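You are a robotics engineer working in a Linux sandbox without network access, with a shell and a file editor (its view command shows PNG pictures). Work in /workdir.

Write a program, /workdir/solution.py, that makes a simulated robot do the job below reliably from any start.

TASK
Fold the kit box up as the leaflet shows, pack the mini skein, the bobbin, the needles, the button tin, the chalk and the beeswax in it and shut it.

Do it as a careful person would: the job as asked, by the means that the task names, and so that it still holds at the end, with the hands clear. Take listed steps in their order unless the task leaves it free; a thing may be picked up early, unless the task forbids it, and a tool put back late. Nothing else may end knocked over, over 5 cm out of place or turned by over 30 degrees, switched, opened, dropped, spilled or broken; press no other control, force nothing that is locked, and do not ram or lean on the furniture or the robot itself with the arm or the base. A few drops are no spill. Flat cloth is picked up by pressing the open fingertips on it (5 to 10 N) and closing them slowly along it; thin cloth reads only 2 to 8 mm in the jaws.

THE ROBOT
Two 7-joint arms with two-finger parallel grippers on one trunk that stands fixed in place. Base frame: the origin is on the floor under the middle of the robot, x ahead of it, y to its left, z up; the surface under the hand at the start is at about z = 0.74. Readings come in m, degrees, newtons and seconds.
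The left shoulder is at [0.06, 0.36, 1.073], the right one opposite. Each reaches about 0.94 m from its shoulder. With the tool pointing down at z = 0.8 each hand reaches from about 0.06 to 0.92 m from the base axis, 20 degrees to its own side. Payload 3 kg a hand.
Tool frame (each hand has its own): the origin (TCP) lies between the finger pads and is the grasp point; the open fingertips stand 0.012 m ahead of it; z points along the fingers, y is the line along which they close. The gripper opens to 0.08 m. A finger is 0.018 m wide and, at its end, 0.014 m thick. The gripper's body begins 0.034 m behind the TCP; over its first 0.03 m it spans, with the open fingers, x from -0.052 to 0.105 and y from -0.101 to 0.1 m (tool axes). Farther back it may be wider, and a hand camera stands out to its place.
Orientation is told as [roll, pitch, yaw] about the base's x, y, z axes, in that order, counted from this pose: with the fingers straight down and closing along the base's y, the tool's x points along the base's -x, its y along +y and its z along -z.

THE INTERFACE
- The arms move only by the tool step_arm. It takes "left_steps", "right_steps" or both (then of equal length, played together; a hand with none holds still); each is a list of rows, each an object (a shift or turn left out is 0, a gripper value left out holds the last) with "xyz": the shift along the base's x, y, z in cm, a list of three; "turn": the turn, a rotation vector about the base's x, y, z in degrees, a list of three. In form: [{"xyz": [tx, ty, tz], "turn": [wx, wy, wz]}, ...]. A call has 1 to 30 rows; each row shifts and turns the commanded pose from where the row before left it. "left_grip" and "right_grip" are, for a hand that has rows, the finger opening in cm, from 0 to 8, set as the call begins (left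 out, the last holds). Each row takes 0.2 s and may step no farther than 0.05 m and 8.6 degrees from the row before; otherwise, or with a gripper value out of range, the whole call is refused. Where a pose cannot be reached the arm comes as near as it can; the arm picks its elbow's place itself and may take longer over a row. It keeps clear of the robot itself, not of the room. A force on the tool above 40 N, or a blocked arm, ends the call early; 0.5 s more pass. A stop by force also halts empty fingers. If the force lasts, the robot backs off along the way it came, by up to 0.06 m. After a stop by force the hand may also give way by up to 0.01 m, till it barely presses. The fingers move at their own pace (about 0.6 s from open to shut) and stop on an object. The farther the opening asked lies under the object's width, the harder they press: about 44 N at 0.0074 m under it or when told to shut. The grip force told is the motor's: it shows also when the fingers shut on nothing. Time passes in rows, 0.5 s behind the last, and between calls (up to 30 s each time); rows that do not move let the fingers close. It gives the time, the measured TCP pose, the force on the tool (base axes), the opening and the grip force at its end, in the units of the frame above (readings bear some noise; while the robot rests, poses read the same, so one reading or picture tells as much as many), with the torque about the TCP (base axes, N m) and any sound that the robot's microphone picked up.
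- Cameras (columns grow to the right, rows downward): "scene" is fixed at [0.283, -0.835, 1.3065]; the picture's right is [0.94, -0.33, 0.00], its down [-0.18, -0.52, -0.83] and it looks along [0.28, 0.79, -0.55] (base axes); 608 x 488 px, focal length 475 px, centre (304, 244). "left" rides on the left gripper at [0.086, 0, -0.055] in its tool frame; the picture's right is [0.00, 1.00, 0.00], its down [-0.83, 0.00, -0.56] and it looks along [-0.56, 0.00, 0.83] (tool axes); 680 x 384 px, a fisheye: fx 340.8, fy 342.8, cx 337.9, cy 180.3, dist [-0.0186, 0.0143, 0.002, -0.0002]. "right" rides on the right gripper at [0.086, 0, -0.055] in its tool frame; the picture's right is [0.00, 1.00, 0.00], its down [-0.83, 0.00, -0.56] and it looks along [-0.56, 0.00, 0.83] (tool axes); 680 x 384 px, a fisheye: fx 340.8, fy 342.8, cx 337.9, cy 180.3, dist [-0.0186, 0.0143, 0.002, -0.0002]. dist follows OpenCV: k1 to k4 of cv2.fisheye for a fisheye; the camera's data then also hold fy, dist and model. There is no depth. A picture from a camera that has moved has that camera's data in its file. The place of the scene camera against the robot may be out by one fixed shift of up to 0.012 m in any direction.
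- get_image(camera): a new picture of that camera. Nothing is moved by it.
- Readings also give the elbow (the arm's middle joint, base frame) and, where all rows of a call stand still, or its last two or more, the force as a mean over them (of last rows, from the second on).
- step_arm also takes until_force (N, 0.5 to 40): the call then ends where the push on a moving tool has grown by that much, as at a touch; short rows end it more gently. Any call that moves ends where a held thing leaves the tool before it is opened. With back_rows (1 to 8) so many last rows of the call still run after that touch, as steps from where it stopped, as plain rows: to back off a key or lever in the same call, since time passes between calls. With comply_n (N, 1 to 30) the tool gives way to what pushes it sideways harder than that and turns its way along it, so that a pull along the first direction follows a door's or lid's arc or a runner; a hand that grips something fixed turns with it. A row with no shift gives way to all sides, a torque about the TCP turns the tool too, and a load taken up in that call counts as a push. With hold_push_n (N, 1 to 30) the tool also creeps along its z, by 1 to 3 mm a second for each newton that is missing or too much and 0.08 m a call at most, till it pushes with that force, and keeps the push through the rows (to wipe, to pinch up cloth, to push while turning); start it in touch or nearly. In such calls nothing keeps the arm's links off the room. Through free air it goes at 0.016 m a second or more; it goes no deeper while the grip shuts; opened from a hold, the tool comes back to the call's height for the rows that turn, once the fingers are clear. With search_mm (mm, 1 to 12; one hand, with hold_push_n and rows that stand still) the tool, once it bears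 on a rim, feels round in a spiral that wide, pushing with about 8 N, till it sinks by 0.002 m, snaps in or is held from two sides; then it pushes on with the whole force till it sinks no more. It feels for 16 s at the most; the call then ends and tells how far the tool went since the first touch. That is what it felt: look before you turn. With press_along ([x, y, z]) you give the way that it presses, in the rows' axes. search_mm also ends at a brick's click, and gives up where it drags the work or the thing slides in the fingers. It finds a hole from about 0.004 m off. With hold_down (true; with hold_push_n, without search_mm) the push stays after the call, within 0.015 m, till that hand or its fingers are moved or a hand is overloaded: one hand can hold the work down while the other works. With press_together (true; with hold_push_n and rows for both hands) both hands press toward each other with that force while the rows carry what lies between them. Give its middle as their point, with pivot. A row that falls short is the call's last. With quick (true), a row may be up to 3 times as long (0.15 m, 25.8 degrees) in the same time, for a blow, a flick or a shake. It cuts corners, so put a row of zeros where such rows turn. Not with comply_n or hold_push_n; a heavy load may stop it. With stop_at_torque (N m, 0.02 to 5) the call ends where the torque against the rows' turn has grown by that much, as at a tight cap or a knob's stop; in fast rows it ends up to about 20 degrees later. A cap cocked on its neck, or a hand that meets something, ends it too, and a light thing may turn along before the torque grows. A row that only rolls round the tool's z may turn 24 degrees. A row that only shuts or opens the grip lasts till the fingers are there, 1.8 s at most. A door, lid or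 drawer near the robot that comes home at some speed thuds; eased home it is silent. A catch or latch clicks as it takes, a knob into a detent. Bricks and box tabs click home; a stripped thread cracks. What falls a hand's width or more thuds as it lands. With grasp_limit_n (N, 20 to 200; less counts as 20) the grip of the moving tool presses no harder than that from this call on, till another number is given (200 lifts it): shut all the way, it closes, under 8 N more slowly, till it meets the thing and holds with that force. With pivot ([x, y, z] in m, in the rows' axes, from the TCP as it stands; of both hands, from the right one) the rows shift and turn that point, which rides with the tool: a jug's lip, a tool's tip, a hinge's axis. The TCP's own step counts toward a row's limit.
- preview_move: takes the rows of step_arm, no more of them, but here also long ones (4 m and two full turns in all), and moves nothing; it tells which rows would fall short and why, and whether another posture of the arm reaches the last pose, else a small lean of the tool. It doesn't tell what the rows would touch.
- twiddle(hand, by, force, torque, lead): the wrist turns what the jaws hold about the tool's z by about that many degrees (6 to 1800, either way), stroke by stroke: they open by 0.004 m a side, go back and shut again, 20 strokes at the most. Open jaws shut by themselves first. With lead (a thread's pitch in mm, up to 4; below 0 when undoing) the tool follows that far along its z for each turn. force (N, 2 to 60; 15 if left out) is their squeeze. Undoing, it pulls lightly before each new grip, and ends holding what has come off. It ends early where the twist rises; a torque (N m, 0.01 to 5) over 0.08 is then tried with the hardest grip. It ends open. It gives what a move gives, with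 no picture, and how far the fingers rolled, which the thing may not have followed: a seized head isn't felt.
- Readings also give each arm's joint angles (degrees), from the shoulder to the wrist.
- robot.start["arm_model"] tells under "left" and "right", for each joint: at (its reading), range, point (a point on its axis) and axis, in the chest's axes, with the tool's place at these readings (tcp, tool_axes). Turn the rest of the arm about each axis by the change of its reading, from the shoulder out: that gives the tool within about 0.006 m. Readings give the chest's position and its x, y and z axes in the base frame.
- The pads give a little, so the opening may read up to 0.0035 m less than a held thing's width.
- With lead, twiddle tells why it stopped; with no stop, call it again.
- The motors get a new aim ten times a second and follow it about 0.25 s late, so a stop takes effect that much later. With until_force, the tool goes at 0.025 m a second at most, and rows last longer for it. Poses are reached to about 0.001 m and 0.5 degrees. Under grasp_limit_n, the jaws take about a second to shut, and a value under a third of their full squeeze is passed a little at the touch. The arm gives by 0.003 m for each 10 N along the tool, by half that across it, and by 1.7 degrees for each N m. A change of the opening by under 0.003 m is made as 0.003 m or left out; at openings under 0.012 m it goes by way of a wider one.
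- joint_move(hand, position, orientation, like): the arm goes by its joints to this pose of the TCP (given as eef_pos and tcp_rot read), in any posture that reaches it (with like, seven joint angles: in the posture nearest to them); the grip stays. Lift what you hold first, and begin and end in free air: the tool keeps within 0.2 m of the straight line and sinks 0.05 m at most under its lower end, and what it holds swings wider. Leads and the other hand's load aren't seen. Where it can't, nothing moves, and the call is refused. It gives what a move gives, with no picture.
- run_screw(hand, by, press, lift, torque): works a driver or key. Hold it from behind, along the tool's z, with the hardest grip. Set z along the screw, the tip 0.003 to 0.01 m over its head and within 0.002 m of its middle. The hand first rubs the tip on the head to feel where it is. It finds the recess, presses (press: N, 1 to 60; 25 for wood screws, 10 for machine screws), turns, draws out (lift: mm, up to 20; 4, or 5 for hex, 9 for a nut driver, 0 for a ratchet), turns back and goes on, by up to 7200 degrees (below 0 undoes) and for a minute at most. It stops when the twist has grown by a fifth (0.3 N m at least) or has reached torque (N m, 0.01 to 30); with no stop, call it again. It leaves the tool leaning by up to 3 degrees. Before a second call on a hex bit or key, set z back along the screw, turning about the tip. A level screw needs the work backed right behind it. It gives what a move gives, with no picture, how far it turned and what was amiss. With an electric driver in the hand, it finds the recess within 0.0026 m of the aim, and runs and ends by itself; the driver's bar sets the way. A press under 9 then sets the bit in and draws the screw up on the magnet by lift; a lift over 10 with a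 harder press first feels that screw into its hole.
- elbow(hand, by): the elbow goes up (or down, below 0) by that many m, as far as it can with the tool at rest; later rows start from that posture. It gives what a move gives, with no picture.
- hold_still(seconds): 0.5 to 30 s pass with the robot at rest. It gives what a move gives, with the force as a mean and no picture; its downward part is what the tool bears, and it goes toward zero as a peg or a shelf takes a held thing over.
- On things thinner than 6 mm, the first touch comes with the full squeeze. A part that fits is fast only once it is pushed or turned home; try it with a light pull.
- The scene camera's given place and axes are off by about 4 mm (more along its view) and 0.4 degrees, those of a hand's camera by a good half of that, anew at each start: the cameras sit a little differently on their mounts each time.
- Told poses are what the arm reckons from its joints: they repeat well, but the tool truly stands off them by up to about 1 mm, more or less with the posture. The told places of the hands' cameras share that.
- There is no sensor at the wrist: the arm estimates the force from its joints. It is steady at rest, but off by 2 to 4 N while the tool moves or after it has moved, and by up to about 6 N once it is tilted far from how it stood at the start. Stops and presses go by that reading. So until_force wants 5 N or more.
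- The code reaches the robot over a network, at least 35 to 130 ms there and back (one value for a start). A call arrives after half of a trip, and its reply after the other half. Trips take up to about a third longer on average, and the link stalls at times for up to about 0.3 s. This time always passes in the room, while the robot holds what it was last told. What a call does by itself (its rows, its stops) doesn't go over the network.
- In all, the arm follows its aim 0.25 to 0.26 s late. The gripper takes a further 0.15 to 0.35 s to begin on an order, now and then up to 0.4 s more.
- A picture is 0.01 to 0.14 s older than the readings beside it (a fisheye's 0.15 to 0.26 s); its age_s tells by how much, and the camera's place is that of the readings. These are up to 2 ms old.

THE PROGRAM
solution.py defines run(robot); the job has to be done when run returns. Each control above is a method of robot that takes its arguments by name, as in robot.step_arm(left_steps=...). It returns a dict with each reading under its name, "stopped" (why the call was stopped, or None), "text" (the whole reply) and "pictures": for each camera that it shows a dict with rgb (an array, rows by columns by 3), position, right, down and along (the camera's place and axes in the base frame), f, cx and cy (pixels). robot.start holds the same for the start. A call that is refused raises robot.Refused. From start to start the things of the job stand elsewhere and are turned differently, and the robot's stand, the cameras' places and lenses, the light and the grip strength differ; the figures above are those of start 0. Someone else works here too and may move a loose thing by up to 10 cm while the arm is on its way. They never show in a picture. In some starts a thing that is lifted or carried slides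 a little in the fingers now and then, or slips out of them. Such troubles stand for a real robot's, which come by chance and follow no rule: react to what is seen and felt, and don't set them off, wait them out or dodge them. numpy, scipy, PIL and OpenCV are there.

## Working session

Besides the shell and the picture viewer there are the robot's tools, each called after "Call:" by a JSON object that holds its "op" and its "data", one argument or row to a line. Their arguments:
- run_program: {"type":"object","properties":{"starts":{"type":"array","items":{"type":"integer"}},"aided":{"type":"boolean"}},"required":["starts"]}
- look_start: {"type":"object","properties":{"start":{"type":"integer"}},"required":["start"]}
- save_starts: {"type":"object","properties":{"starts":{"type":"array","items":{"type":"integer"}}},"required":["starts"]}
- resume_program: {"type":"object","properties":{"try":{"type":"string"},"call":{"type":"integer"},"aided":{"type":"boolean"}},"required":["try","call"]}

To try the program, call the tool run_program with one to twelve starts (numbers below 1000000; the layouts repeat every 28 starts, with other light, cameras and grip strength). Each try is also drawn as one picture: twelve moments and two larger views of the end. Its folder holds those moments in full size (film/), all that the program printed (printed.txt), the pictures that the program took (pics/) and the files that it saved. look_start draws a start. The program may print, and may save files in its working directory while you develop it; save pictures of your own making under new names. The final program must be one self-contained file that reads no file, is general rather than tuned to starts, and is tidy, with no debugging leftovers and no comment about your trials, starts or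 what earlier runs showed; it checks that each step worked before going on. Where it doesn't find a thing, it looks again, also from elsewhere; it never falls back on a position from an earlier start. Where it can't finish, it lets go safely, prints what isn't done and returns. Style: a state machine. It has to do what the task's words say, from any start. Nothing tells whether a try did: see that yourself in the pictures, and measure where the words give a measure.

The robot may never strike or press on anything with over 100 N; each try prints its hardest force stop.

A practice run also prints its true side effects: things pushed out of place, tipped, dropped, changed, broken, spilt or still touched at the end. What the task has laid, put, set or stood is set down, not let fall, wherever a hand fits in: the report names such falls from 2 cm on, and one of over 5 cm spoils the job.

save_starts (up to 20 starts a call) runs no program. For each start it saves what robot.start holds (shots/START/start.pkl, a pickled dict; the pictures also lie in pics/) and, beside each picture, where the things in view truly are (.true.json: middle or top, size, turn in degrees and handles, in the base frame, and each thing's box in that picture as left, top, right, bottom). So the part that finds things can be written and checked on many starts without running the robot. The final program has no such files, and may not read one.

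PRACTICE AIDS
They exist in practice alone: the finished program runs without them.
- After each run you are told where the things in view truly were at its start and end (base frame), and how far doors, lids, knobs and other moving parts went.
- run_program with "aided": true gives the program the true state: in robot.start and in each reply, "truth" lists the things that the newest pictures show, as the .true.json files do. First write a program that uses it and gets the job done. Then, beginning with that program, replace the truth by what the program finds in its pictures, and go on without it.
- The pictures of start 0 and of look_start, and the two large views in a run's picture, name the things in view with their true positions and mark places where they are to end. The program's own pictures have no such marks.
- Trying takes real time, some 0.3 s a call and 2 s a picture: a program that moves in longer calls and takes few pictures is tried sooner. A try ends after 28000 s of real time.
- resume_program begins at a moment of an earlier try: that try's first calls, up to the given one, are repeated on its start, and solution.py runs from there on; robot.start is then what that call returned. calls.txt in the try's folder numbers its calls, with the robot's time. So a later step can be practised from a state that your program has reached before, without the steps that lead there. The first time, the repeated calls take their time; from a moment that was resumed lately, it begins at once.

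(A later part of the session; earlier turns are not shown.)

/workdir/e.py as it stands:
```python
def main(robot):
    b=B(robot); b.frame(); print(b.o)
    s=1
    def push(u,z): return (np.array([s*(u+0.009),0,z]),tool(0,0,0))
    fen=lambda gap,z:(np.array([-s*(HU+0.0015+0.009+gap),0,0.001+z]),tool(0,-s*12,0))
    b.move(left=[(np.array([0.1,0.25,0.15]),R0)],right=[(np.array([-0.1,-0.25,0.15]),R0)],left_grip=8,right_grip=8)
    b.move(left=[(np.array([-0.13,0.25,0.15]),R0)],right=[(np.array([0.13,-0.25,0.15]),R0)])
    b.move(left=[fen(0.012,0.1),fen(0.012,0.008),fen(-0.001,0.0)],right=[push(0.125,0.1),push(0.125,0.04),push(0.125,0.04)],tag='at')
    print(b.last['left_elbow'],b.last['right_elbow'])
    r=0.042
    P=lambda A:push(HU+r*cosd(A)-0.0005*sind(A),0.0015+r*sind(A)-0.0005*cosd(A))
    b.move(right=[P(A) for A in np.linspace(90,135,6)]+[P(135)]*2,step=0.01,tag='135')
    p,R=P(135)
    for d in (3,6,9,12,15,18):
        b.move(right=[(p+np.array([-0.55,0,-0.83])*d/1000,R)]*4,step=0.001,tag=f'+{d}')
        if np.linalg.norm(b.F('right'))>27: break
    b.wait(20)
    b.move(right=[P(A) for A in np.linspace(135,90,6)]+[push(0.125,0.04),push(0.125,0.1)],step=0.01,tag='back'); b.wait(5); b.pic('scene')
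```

Call:
{"op": "resume_program", "data": {
  "try": "020_start5",
  "call": 21,
  "aided": true
}}

```text
start 5: the program ran to its end; ended at 140 s after 14 calls; force stops 1, the hardest at 44 N; side effects: kit right side is still touched; picture: runs/061_start5/film.png
truly, at the start (base frame, m): kit box middle [0.52, -0.049, 0.741], turned -178.0 degrees; mini skein middle [0.419, 0.186, 0.75], turned 85.0 degrees; kit box inside top [0.52, -0.051, 0.743], turned -178.0 degrees; bobbin middle [0.54, 0.451, 0.75], turned 163.0 degrees; needles middle [0.577, 0.351, 0.748], turned 84.0 degrees; button tin middle [0.641, 0.221, 0.749], turned 156.0 degrees; chalk middle [0.461, 0.264, 0.748], turned 158.0 degrees; beeswax middle [0.628, 0.452, 0.748], turned 153.0 degrees; kit box front wall middle [0.516, 0.084, 0.741], turned to -0.0 degrees (shut 90.0, open 0.0); kit box wall top middle [0.516, 0.114, 0.741], turned to -0.0 degrees (shut 90.0, open 0.0); kit box inner wall middle [0.515, 0.143, 0.741], turned to 0.0 degrees (shut 90.0, open 0.0); kit box left front ear middle [0.644, 0.087, 0.741], turned to -0.0 degrees (shut 90.0, open 0.0); kit box left side middle [0.648, -0.046, 0.741], turned to 0.0 degrees (shut 90.0, open 0.0); kit box right front ear middle [0.389, 0.08, 0.741], turned to -0.0 degrees (shut 90.0, open 0.0); kit box right side middle [0.392, -0.053, 0.741], turned to 0.0 degrees (shut 90.0, open 0.0); kit box back wall middle [0.524, -0.182, 0.741], turned to -0.0 degrees (shut 90.0, open 0.0)
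truly, at the end (base frame, m): kit box middle [0.529, -0.049, 0.741], turned -178.0 degrees; mini skein middle [0.419, 0.186, 0.75], turned 85.0 degrees; kit box inside top [0.529, -0.051, 0.743], turned -178.0 degrees; bobbin middle [0.54, 0.451, 0.75], turned 163.0 degrees; needles middle [0.577, 0.351, 0.748], turned 84.0 degrees; button tin middle [0.641, 0.221, 0.749], turned 156.0 degrees; chalk middle [0.461, 0.264, 0.748], turned 158.0 degrees; beeswax middle [0.628, 0.452, 0.748], turned 153.0 degrees; kit box right side middle [0.424, -0.053, 0.768], turned to 82.2 degrees (shut 90.0, open 0.0); kit box left side middle [0.629, -0.046, 0.768], turned to 92.7 degrees (shut 90.0, open 0.0); kit box right back ear middle [0.428, -0.185, 0.768], turned to -1.1 degrees (shut 90.0, open 0.0); kit box right front ear middle [0.419, 0.08, 0.768], turned to -0.8 degrees (shut 90.0, open 0.0); kit box left back ear middle [0.648, -0.174, 0.769], turned to -30.2 degrees (shut 90.0, open 0.0); kit box left front ear middle [0.639, 0.083, 0.769], turned to -29.9 degrees (shut 90.0, open 0.0); kit box back wall middle [0.533, -0.182, 0.741], turned to -0.0 degrees (shut 90.0, open 0.0); kit box front wall middle [0.524, 0.084, 0.742], turned to 0.0 degrees (shut 90.0, open 0.0)
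truly, parts that move: kit box front wall turns from 90 (shut) to 0 (open) degrees: -0 at the start, -0 to 0.2 on the way, 0 at the end; kit box wall top turns from 90 (shut) to 0 (open) degrees: -0 at the start, -0 to -0 on the way, 0 at the end; kit box inner wall turns from 90 (shut) to 0 (open) degrees: 0 at the start, 0 to 0 on the way, 0 at the end; kit box left front ear turns from 90 (shut) to 0 (open) degrees: -0 at the start, -55.5 to 0.1 on the way, -29.9 at the end; kit box left side turns from 90 (shut) to 0 (open) degrees: 0 at the start, 0 to 155.1 on the way, 92.7 at the end; kit box right front ear turns from 90 (shut) to 0 (open) degrees: -0 at the start, -6.2 to -0 on the way, -0.8 at the end; kit box right side turns from 90 (shut) to 0 (open) degrees: 0 at the start, -0.1 to 138.7 on the way, 82.2 at the end; kit box back wall turns from 90 (shut) to 0 (open) degrees: -0 at the start, -0.1 to -0 on the way, -0 at the end
[ 0.524 -0.05   0.74 ]
#1  L 99.0,250.4,150.7 F-1,-1,2 w80.1 R -100.2,-250.0,150.3 F-1,-2,-0 w80.1 || 0,0,1 y-178 t0 RBE=-1 RW=1
#2  L -130.4,250.8,150.3 F-1,-2,3 w80.1 R 130.5,-250.8,150.5 F-0,-0,1 w80.1 || 0,0,1 y-178 t0 RFE=-1 LW=1
#3 at L -111.7,-0.8,3.5 F-3,-1,4 w80.1 R 134.3,0.8,40.4 F-0,-1,-1 w80.1 || 4,1,1 y-178 t0 LS=80 RS=82 RFE=-1 RBE=-1
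[0.2402, 0.1961, 1.2912] [0.2581, -0.1448, 1.2191]
#4 135 R 82.1,0.1,34.2 F4.8,-3.1,2.8 w80.1 || 3,1,1 y-178 t0 LS=136 RS=83 LFE=-1 RFE=-1 LBE=-1 RBE=-1
#5 +3 R 80.8,0.1,32.8 F4.2,-1.6,7.1 w80.1 || 3,1,1 y-178 t0 LS=138 RS=83 LFE=-4 RFE=-1 LBE=-4 RBE=-1
#6 +6 R 79.7,-0.1,31.5 F3.0,-1.6,9.6 w80.1 || 3,1,1 y-178 t0 LS=140 RS=83 LFE=-8 RFE=-1 LBE=-8 RBE=-1
#7 +9 R 78.4,0.2,30.1 F5.0,-2.3,10.5 w80.1 || 3,1,1 y-178 t0 LS=142 RS=83 LFE=-12 RFE=-1 LBE=-13 RBE=-1
#8 +12 R 77.5,0.3,29.2 F5.7,-1.9,10.1 w80.1 || 3,1,1 y-178 t0 LS=144 RS=83 LFE=-17 RFE=-1 LBE=-17 RBE=-1
#9 +15 R 76.2,0.3,27.5 F4.5,-2.1,14.2 w80.1 || 3,1,1 y-178 t0 LS=146 RS=83 LFE=-22 RFE=-1 LBE=-23 RBE=-1
#10 +18 R 75.3,-0.0,26.0 F5.6,-3.7,16.0 w80.1 || 3,1,1 y-178 t0 LS=149 RS=83 LFE=-28 RFE=-1 LBE=-28 RBE=-1
#11 wait L -111.9,-0.6,3.2 F-3.0,-1.0,3.6 w80.1 R 72.9,0.3,21.8 F2.9,-3.5,10.6 w80.1 || 3,1,1 y-178 t0 LS=155 RS=84 LFE=-56 RFE=-1 LBE=-56 RBE=-1
#12 back R 135.4,0.7,101.2 F-1,-1,-0 w80.1 || 5,1,1 y-178 t0 LS=93 RS=82 LFE=-30 RFE=-1 LBE=-30 RBE=-1
#13 wait L -111.8,0.3,1.7 F-1.9,-1.4,1.0 w80.1 R 135.4,0.7,101.1 F-0.5,-0.8,-0.3 w80.1 || 5,1,1 y-178 t0 LS=93 RS=82 LFE=-30 RFE=-1 LBE=-30 RBE=-1
     || 5,1,1 y-178 t0 LS=93 RS=82 LFE=-30 RFE=-1 LBE=-30 RBE=-1
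```

```bash
cd /workdir; ls; cat mk.sh; wc -l lib.py steps.py e.py v/e_front.py
```

```text
e.py
geo.py
lib.py
mk.sh
mont.py
pics
runs
shots
solution.py
start0
steps.py
v
#!/bin/bash
cat lib.py "$@" > solution.py
   75 lib.py
  179 steps.py
   18 e.py
   31 v/e_front.py
  303 total
```

```bash
cd /workdir; cat lib.py; cat steps.py
```

```text
import numpy as np, json, time
from scipy.spatial.transform import Rotation as Rot
np.set_printoptions(precision=4,suppress=True,linewidth=200)
R0=np.diag([-1.,1,-1])
def Rof(rpy): return Rot.from_euler('xyz',rpy,degrees=True).as_matrix()@R0
def rx(a): return Rot.from_euler('x',a,degrees=True).as_matrix()
def ry(a): return Rot.from_euler('y',a,degrees=True).as_matrix()
def rz(a): return Rot.from_euler('z',a,degrees=True).as_matrix()
def rv(R): return Rot.from_matrix(R).as_rotvec(degrees=True)
TIP=0.012
class Done(Exception): pass
def run(robot):
    try: main(robot)
    except Done: print('DONE early')
class B:
    """poses are (tip point, R) in the box frame (z from table top)"""
    def __init__(s,robot):
        s.r=robot; s.last=robot.start; s.T={}; s.n=0; s.strict=True; s.upd(robot.start)
        s.cmd={h:s.meas(h) for h in('left','right')}
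        s.o=np.array([0,0,0.74]); s.Q=np.eye(3)
    def upd(s,r):
        s.seen=[]
        for t in r.get('truth',[]) or []:
            s.T[t['name']]=t; s.seen.append(t['name'])
    def frame(s,c=None,psi=None):
        if c is None: b=s.T['kit box']; c=b['centre']; psi=b['yaw']-180
        s.o=np.array([c[0],c[1],0.74]); s.Q=rz(psi)
    def meas(s,h): return np.array(s.last[h+'_eef_pos']), Rof(s.last[h+'_tcp_rot'])
    def tip(s,h):
        p,R=s.meas(h); return s.Q.T@(p+R[:,2]*TIP-s.o)
    def ctip(s,h):
        p,R=s.cmd[h]; return s.Q.T@(p+R[:,2]*TIP-s.o), s.Q.T@R
    def world(s,p,R):
        R=s.Q@R; return s.o+s.Q@np.array(p,float)-R[:,2]*TIP, R
    def F(s,h): return s.Q.T@np.array(s.last.get(h+'_mean force',s.last[h+'_ft_force']))
    def move(s,left=None,right=None,step=0.04,ang=8,tag='',sync=False,**kw):
        W={h:[s.world(*w) for w in ws] for h,ws in(('left',left),('right',right)) if ws}
        if sync:
            for h in W: s.cmd[h]=s.meas(h)
        N=max(len(w) for w in W.values())
        for h in W: W[h]+= [W[h][-1]]*(N-len(W[h]))
        rows={h:[] for h in W}; cur={h:s.cmd[h] for h in W}
        for k in range(N):
            d={h:(W[h][k][0]-cur[h][0], rv(W[h][k][1]@cur[h][1].T)) for h in W}
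            n=int(max(max(np.linalg.norm(a)/step,np.linalg.norm(w)/ang) for a,w in d.values())-1e-6)+1
            for h in W:
                rows[h]+=[dict(xyz=[float(x) for x in d[h][0]*100/n],turn=[float(x) for x in d[h][1]/n])]*n; cur[h]=W[h][k]
        M=len(next(iter(rows.values())))
        for i in range(0,M,30):
            s.last=s.r.step_arm(**{h+'_steps':rows[h][i:i+30] for h in W},**kw); s.n+=1; s.upd(s.last)
            if s.last['stopped'] or 'out of reach' in s.last['text']: break
        for h in s.cmd: s.cmd[h]=s.meas(h) if (s.last['stopped'] or 'hold_push_n' in kw or h+' hand out of reach' in s.last['text']) else cur.get(h,s.cmd[h])
        s.log(tag,W)
        if ('out of reach' in s.last['text'] or (s.last['stopped'] and 'until_force' not in kw)) and s.strict: raise Done
        return s.last['stopped']
    def log(s,tag,hs=('left','right')):
        m=f"#{s.n} {tag}"
        for h in hs:
            e=s.tip(h)-s.ctip(h)[0]
            f=lambda a,d=1:','.join(f'{x:.{d}f}' for x in a)
            m+=f" {h[0].upper()} {f(s.tip(h)*1000)} F{f(s.F(h),1 if h+'_mean force' in s.last else 0)}"+(f" w{s.last[h+'_gripper_width']*1000:.1f}" if s.last[h+'_gripper_width']>0.0003 else '')
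        if s.last['stopped']: m+=' STOP '+str(s.last['stopped'])[8:60]
        for l in s.last['text'].split('\n'):
            if not l.startswith(('t:','left_','right_','chest','stopped in','stops so far')) and 'joints allow' not in l and l.strip(): m+=' ['+l[:160]+']'
        print(m+s.angs())
    def ang(s): print('   ',s.angs())
    def angs(s):
        b=s.T['kit box']; c=s.Q.T@(np.array(b['centre'])-s.o)
        ab={'left side':'LS','right side':'RS','left front ear':'LFE','right front ear':'RFE','left back ear':'LBE','right back ear':'RBE','front wall':'FW','wall top':'WT','inner wall':'IW','back wall':'BW','lid':'LID','left lid wing':'LW','right lid wing':'RW','lid flap':'FL'}
        s.A={v:s.T['kit box '+k]['now'] for k,v in ab.items() if 'kit box '+k in s.T}
        return f" || {c[0]*1000:.0f},{c[1]*1000:.0f},{c[2]*1000:.0f} y{b['yaw']:.0f} t{b['tilt']} "+' '.join(f"{v}={s.T['kit box '+k]['now']:.0f}" for k,v in ab.items() if 'kit box '+k in s.seen and abs(s.T['kit box '+k]['now'])>0.6)
    def pic(s,c):
        r=s.r.get_image(camera=c); s.n+=1; s.upd(r); s.ang(); return r['pictures'][c]
    def wait(s,t):
        s.last=s.r.hold_still(seconds=t); s.n+=1; s.upd(s.last); s.log('wait')
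def sind(a): return np.sin(np.radians(a))
def cosd(a): return np.cos(np.radians(a))
HU=0.1015
def turn180(pose): return (rz(180)@pose[0], rz(180)@pose[1])
def lifter(s,u,z,a,l=10,w=0.04):
    "outer pad's lower edge at distance u from the middle; lean a (positive = inward)"
    M=rx(l)@ry(a)
    p=(np.array([-u,0,z+0.009*sind(l)])+M@[w,0,0],M@rz(90)@R0)
    return p if s<0 else turn180(p)
def fence(s,gap,z=0.0):
    "fence for side s"
    if s<0: return (np.array([0.163+gap,0,0.014*sind(17)+z]),rx(-17)@R0)
    return (np.array([-0.103-0.009-gap,0,0.007+(z if z>0.01 else 0)]),ry(-12)@R0)
def side(b,s,over=135,hold=25):
    P,F=('right','left') if s<0 else ('left','right')
    def mv(p,f,**k):
        k={ {'pg':P+'_grip','fg':F+'_grip'}.get(n,n):v for n,v in k.items()}
        return b.move(**{P:p,F:f},**k)
    mv([lifter(s,0.165,0.15,-3),lifter(s,0.162,0.1,-3),lifter(s,0.162,0.008,-3)],[fence(s,0.012,0.15),fence(s,0.012,0.08),fence(s,0.012,0.008)],pg=8,fg=0 if s<0 else 8,tag='above')
    mv([lifter(s,0.16,0.0003,-3),lifter(s,0.153,0.0003,-3)],[fence(s,0.009,-0.0005),fence(s,-0.001,-0.0005)],step=0.004)
    L=[fence(s,-0.007,-0.004)]; U=0.1465
    mv([lifter(s,U,0.0003,-3)]*3,L*3,step=0.004,tag='squeeze')
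    W=[]
    for A in (3,6,9,12,15,18,21,25,30,35,40,45,50,55,55):
        z=0.053*sind(A)+0.0003; u=U-0.053*(1-cosd(A))-0.0015*sind(A)+0.004*max(0,A-20)/35
        lean=np.degrees(np.arcsin((z-0.0035)/0.094)) if z>0.0035 else np.degrees(np.arcsin((z-0.0035)/0.08))
        W.append(lifter(s,u,z-0.002*A/55,min(lean,5)))
    mv(W,L,step=0.01,tag='lift')
    L=[fence(s,-0.001,-0.002)]
    def push(u,z): return (np.array([s*(u+0.009),0,z]),R0)
    mv([lifter(s,0.145,0.036,0),lifter(s,0.155,0.05,0),push(0.158,0.045),push(0.158,0.008)],L,step=0.02,tag='release')
    L=[fence(s,-0.003,-0.003)]
    W=[push(HU+0.053*cosd(A)-0.002,max(0.008,0.053*sind(A)-0.017)) for A in (25,30,40,50,60,70,80)]
    mv(W,L,step=0.01,tag='up')
    r=0.04
    W=[push(HU+r*cosd(A)+0.0015*sind(A)-0.002*sind(A),0.0015+r*sind(A)-0.0015*cosd(A)+0.001*cosd(A)) for A in np.linspace(90,over,8)]
    mv(W+[W[-1]]*2,L,step=0.01,tag='over')
    if hold: b.wait(hold)
    mv(W[::-1]+[push(0.125,0.04),push(0.125,0.1)],[fence(s,0.005,0.002)]*9+[fence(s,0.012,0.08)],step=0.02,tag='back')
    b.wait(5)
def own(h,l=0):
    "jaws along u, camera and lean to the hand's own side"
    return rx(l)@rz(90)@R0 if h=='right' else rx(-l)@rz(-90)@R0
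def ear(b,s,t,over=155,hold=3):
    P,H=('left','right') if t>0 else ('right','left')
    def mv(p,f,**k):
        k={ {'pg':P+'_grip','fg':H+'_grip'}.get(n,n):v for n,v in k.items()}
        return b.move(**{P:p,H:f},**k)
    def hold_(u,z): return (np.array([s*u,-t*0.065,z]),own(H,10))
    def push(E,z=0.024,gap=0.0,r=0.035):
        d=np.array([-s*sind(E),t*cosd(E),0]); n=np.array([s*cosd(E),t*sind(E),0])
        return (np.array([s*HU,t*0.103,z])+r*d+(0.0015+gap+0.016*abs(n[0])+0.009*abs(n[1]))*n,own(P,5))
    mv([push(0,0.1,0.022),push(0,0.024,0.022)],[hold_(0.106,0.1),hold_(0.106,0.03)],pg=0,fg=4,tag='at')
    mv(None,[hold_(HU,0.03)]*4,fg=0,tag='pinch')
    W=[push(E) for E in np.linspace(0,over,14)]
    mv(W+[W[-1]]*2,None,step=0.012,tag='over')
    if hold: b.wait(hold)
    mv(W[:6:-1]+[push(80,gap=0.008),push(80,0.1,0.008)],None,step=0.02)
    mv(None,[hold_(HU,0.03)]*3+[hold_(HU,0.1)],fg=4,tag='free')
HV=0.1065
def D(a): return np.array([cosd(a),sind(a)])
def inner(a,phi,r,off=0.0):
    "point (v,z) on the inner wall, r from its crease, off toward its outer face"
    return np.array([HV,0.0015])+0.053*D(a)+0.0067*D(a+phi/2)+r*D(a+phi)+off*D(a+phi-90)
def gv(p,lean,dy=0.0,h=0.0,u=0.0):
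    "jaws along v; the tool point dy along the jaws and h up the finger lies at p=(v,z); lean>0 to +v"
    M=rx(-lean); return (np.array([u,p[0],p[1]])-M@[0,dy,h],M@R0)
def presser(z,v=-0.1,u=0.0): return gv((v+0.047,z),-2,0.047,u=u)
def front1(b):
    b.move(left=[gv((0.235,0.1),3,0.04),gv((0.235,0.008),3,0.04)],right=[presser(0.1),presser(0.008)],left_grip=8,right_grip=8,tag='above')
    b.move(left=[gv((0.235,-0.0005),3,0.04)],right=[presser(0.003),presser(-0.006,u=-0.003)],step=0.001,tag='press')
    b.move(left=[gv((0.222,-0.0005),3,0.04)],step=0.004)
    U=0.2175-0.012; b.h0=b.meas('right')[0]
    b.move(left=[gv((U,-0.0005),3,0.04)]*3,step=0.002,tag='squeeze')
    W=[]
    for A in (1.5,3,5,7,9,12,15,18,21,24,27,30,33,36,40,45,50,55,55):
        z=0.055*sind(A)-0.0005; v=U-0.055*(1-cosd(A))-0.0015*sind(A)+0.003*max(0,A-20)/35
        lean=np.degrees(np.arcsin((z-0.0035)/0.09))
        W.append(gv((v,z-0.002*A/55),-min(lean,5),0.04))
    b.move(left=W[:10],tag='lift'); b.move(left=W[10:],tag='lift')
    b.move(left=[gv((0.208,0.036),0,0.04),gv((0.225,0.02),0,0.04),gv((0.225,0.002),0,0.04)],step=0.01,tag='release')
    if b.A['WT']+b.A['IW']<8: raise Done
    d=b.meas('right')[0]-b.h0; d[2]=0; b.o=b.o+d; print('shift',d*1000)
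def front2(b):
    W=[]
    for a,phi in ((0,15),(2,25),(4,35),(6,45),(8,55),(8,65),(8,75),(8,85),(8,95),(8,103)):
        e=inner(a,phi,0.051 if a+phi<90 else 0.038,0.0015); W.append(gv((e[0]-0.001,max(0.002,e[1]-0.013*(a+phi<90))),0,0.04))
    b.move(left=W[:4],step=0.006,tag='45'); b.move(left=W[4:]+W[-1:]*3,step=0.01,tag='85')
    b.move(left=[gv((0.2,0.04),0,0.04),gv((0.215,0.04),0,0.04),gv((0.215,0.09),0,0.04)],step=0.02,tag='release')
def front3(b):
    w=0.04
    def G(a,phi,l=15):
        # the inner finger's end on the inner wall's outer face
        k=np.interp(a+phi+l,[160,200],[1,0])
        return gv(inner(a,phi,0.04,0.0015),l,-w/2-0.014*k)
    p,R=G(0,36)
    b.move(left=[(p+[0,0.03,0.06],R),(p+[0,0.03,0],R)],step=0.02,left_grip=4)
    for a,phi in ((0,36),(4,55),(8,75),(25,78),(45,78),(65,78),(78,78)):
        b.move(left=[G(a,phi)]*3,step=0.01,tag=f'{a} {phi}')
    b.move(right=[presser(0.01),presser(0.03,-0.11),presser(0.1,-0.2)],step=0.02)
    b.move(left=[G(88,90)]*3,step=0.01,tag='flat')
    b.pic('scene')
    for z,l in ((0.04,12),(0.03,6),(0.02,0)):
        b.move(left=[gv((0.108,z),l,w/2)]*3,step=0.005,tag=f'z{z}')
    b.move(left=[gv((0.108,0.018),0,0.01)]*4,left_grip=2,step=0.005)
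    b.move(left=[gv((0.108,0.018),0,0.005)]*5,left_grip=0,step=0.005,tag='shut')
    b.wait(1)
    b.move(left=[gv((0.103,0.018),0)]*3+[gv((0.103,0.1),0)],left_grip=4,tag='free')
def holdfront(z=0.018,dv=0.0,l=0): return gv((0.103+dv,z),l)
def gvr(p,lean,dy=0.0,h=0.0,u=0.0):
    "mirror of gv about v=0 (p is given mirrored)"
    return gv((-p[0],p[1]),-lean,-dy,h,u)
def flap1(b,E=0.407,Wd=0.045):
    b.move(right=[gvr((E+0.017,0.1),3,0.04),gvr((E+0.017,0.008),3,0.04)],right_grip=8,tag='above')
    b.move(right=[gvr((E+0.017,-0.0005),3,0.04),gvr((E+0.004,-0.0005),3,0.04)],step=0.004)
    U=E-0.014
    b.move(right=[gvr((U,-0.0005),3,0.04)]*3,step=0.002,tag='squeeze'); b.log('',('left',))
    W=[]; r=Wd+0.002
    for A in (1.5,3,5,7,9,12,15,18,21,24,27,30,33,36,40,45,50,55,55):
        z=r*sind(A)-0.0005; v=U-r*(1-cosd(A))-0.0015*sind(A)+0.003*max(0,A-20)/35
        lean=np.degrees(np.arcsin((z-0.0035)/0.09))
        W.append(gvr((v,z-0.002*A/55),-min(lean,8),0.04))
    b.move(right=W[:10],tag='lift'); b.move(right=W[10:],tag='lift')
    b.move(right=[gvr((E-0.01,0.032),0,0.04),gvr((E+0.008,0.02),0,0.04),gvr((E+0.008,0.002),0,0.04)],step=0.01,tag='release')
def flap2(b,over=100,hold=0):
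    H=0.362
    W=[gvr((H+0.045*cosd(A)-0.002,max(0.004,0.045*sind(A)-0.015)),0,0.04) for A in (20,30,40,50,60,70,80)]
    b.move(right=W,step=0.008,tag='up')
    r=0.034
    W=[gvr((H+r*cosd(A)-0.0005*sind(A),0.0015+r*sind(A)-0.0005*cosd(A)),0,0.04) for A in np.linspace(90,over,5)]
    b.move(right=W+W[-1:]*2,step=0.008,tag='over')
    if hold: b.wait(hold)
    b.move(right=W[::-1]+[gvr((H+0.035,0.034),0,0.04),gvr((H+0.035,0.07),0,0.04)],step=0.02,tag='release')
def lidH(a,phi): return np.array([-HV,0.0015])+0.0525*np.array([-cosd(a),sind(a)])+0.203*np.array([-cosd(a+phi),sind(a+phi)])
def flapgrip(a,phi,lean=0,d=0.025):
    return gv(lidH(a,phi)+d*np.array([sind(lean),cosd(lean)]),lean)
SG={'left':1,'right':-1}; OTHER={'left':'right','right':'left'}
def tool(yaw=0,lu=0,lv=0): return rx(-lv)@ry(lu)@rz(yaw)@R0
def panel(b,s,P,hinge,Wd,v0,first,over,hold):
    F=OTHER[P]; h=SG[P]; E=hinge+Wd
    def mv(p,f,**k):
        k={ {'pg':P+'_grip','fg':F+'_grip'}.get(n,n):v for n,v in k.items()}
        return b.move(**{P:p,F:f},**k)
    def lift(u,z,a,l=10):
        M=rx(-h*l)@ry(-s*a)
        return (np.array([s*u,v0,z+0.009*sind(l)])+M@[-s*0.04,0,0],tool(-90*h,-s*a,h*l))
    def fen(gap,z):
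        if first: return (np.array([-s*(E+0.009+gap),v0,0.014*sind(17)+z]),tool(0,0,-h*17))
        return (np.array([-s*(hinge+0.0015+0.009+gap),v0,0.001+z]),tool(0,-s*6,0))
    def push(u,z): return (np.array([s*(u+0.009),v0,z]),tool(0,0,0))
    mv([lift(E+0.011,0.15,-3),lift(E+0.008,0.1,-3),lift(E+0.008,0.008,-3)],[fen(0.012,0.15),fen(0.012,0.08),fen(0.012,0.008)],pg=8,fg=0 if first else 8,tag='above')
    mv([lift(E+0.006,0.0003,-3),lift(E-0.001,0.0003,-3)],[fen(0.009,-0.0005),fen(-0.001,-0.0005)],step=0.004)
    L=[fen(-0.007,-0.004)]; U=E-0.0075
    mv([lift(U,0.0003,-3)]*3,L*3,step=0.004,tag='squeeze')
    W=[]
    for A in (3,6,9,12,15,18,21,25,30,35,40,45,50,55,55):
        z=Wd*sind(A)+0.0003; u=U-Wd*(1-cosd(A))-0.0015*sind(A)+0.004*max(0,A-20)/35
        lean=np.degrees(np.arcsin((z-0.0035)/0.094)) if z>0.0035 else np.degrees(np.arcsin((z-0.0035)/0.08))
        W.append(lift(u,z-0.002*A/55,min(lean,5)))
    mv(W,L,step=0.01,tag='lift')
    L=[fen(-0.001,-0.002)]
    mv([lift(E-0.009,0.68*Wd,0),lift(E+0.001,0.05,0),push(E+0.004,0.045),push(E+0.004,0.006)],L,step=0.02,tag='release')
    L=[fen(-0.003,-0.003)]
    W=[push(hinge+Wd*cosd(A)-0.002,max(0.006,Wd*sind(A)-0.017)) for A in (25,30,40,50,60,70,80)]
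    mv(W,L,step=0.01,tag='up')
    r=Wd-0.012
    W=[push(hinge+r*cosd(A)-0.0005*sind(A),0.0015+r*sind(A)-0.0005*cosd(A)) for A in np.linspace(90,over,8)]
    mv(W+[W[-1]]*2,L,step=0.01,tag='over')
    if hold: b.wait(hold)
    mv(W[::-1]+[push(hinge+0.024,r),push(hinge+0.024,0.1)],[fen(0.005,0.002)]*9+[fen(0.012,0.08)],step=0.02,tag='back')
    b.wait(3)
def holdside(z=0.025,v=0.075,l=15): return (np.array([-HU,v,z]),own('left',l))
def lidpush(a,phi,s=0.183,lean=-30):
    "closed right fingers behind the lid"
    t=a+phi; H=lidH(a,phi); d=np.array([-cosd(t),sind(t)]); n=np.array([-sind(t),-cosd(t)])
    f=np.array([sind(lean),cosd(lean)]); x=np.array([cosd(lean),-sind(lean)])
    if t<90+lean: p=H+0.002*n-0.011*x-0.02*f
    else: p=H-(0.203-s)*d+(0.002+0.009*abs(x@n))*n
    return (np.array([0,p[0],p[1]]),tool(90,0,lean))
```

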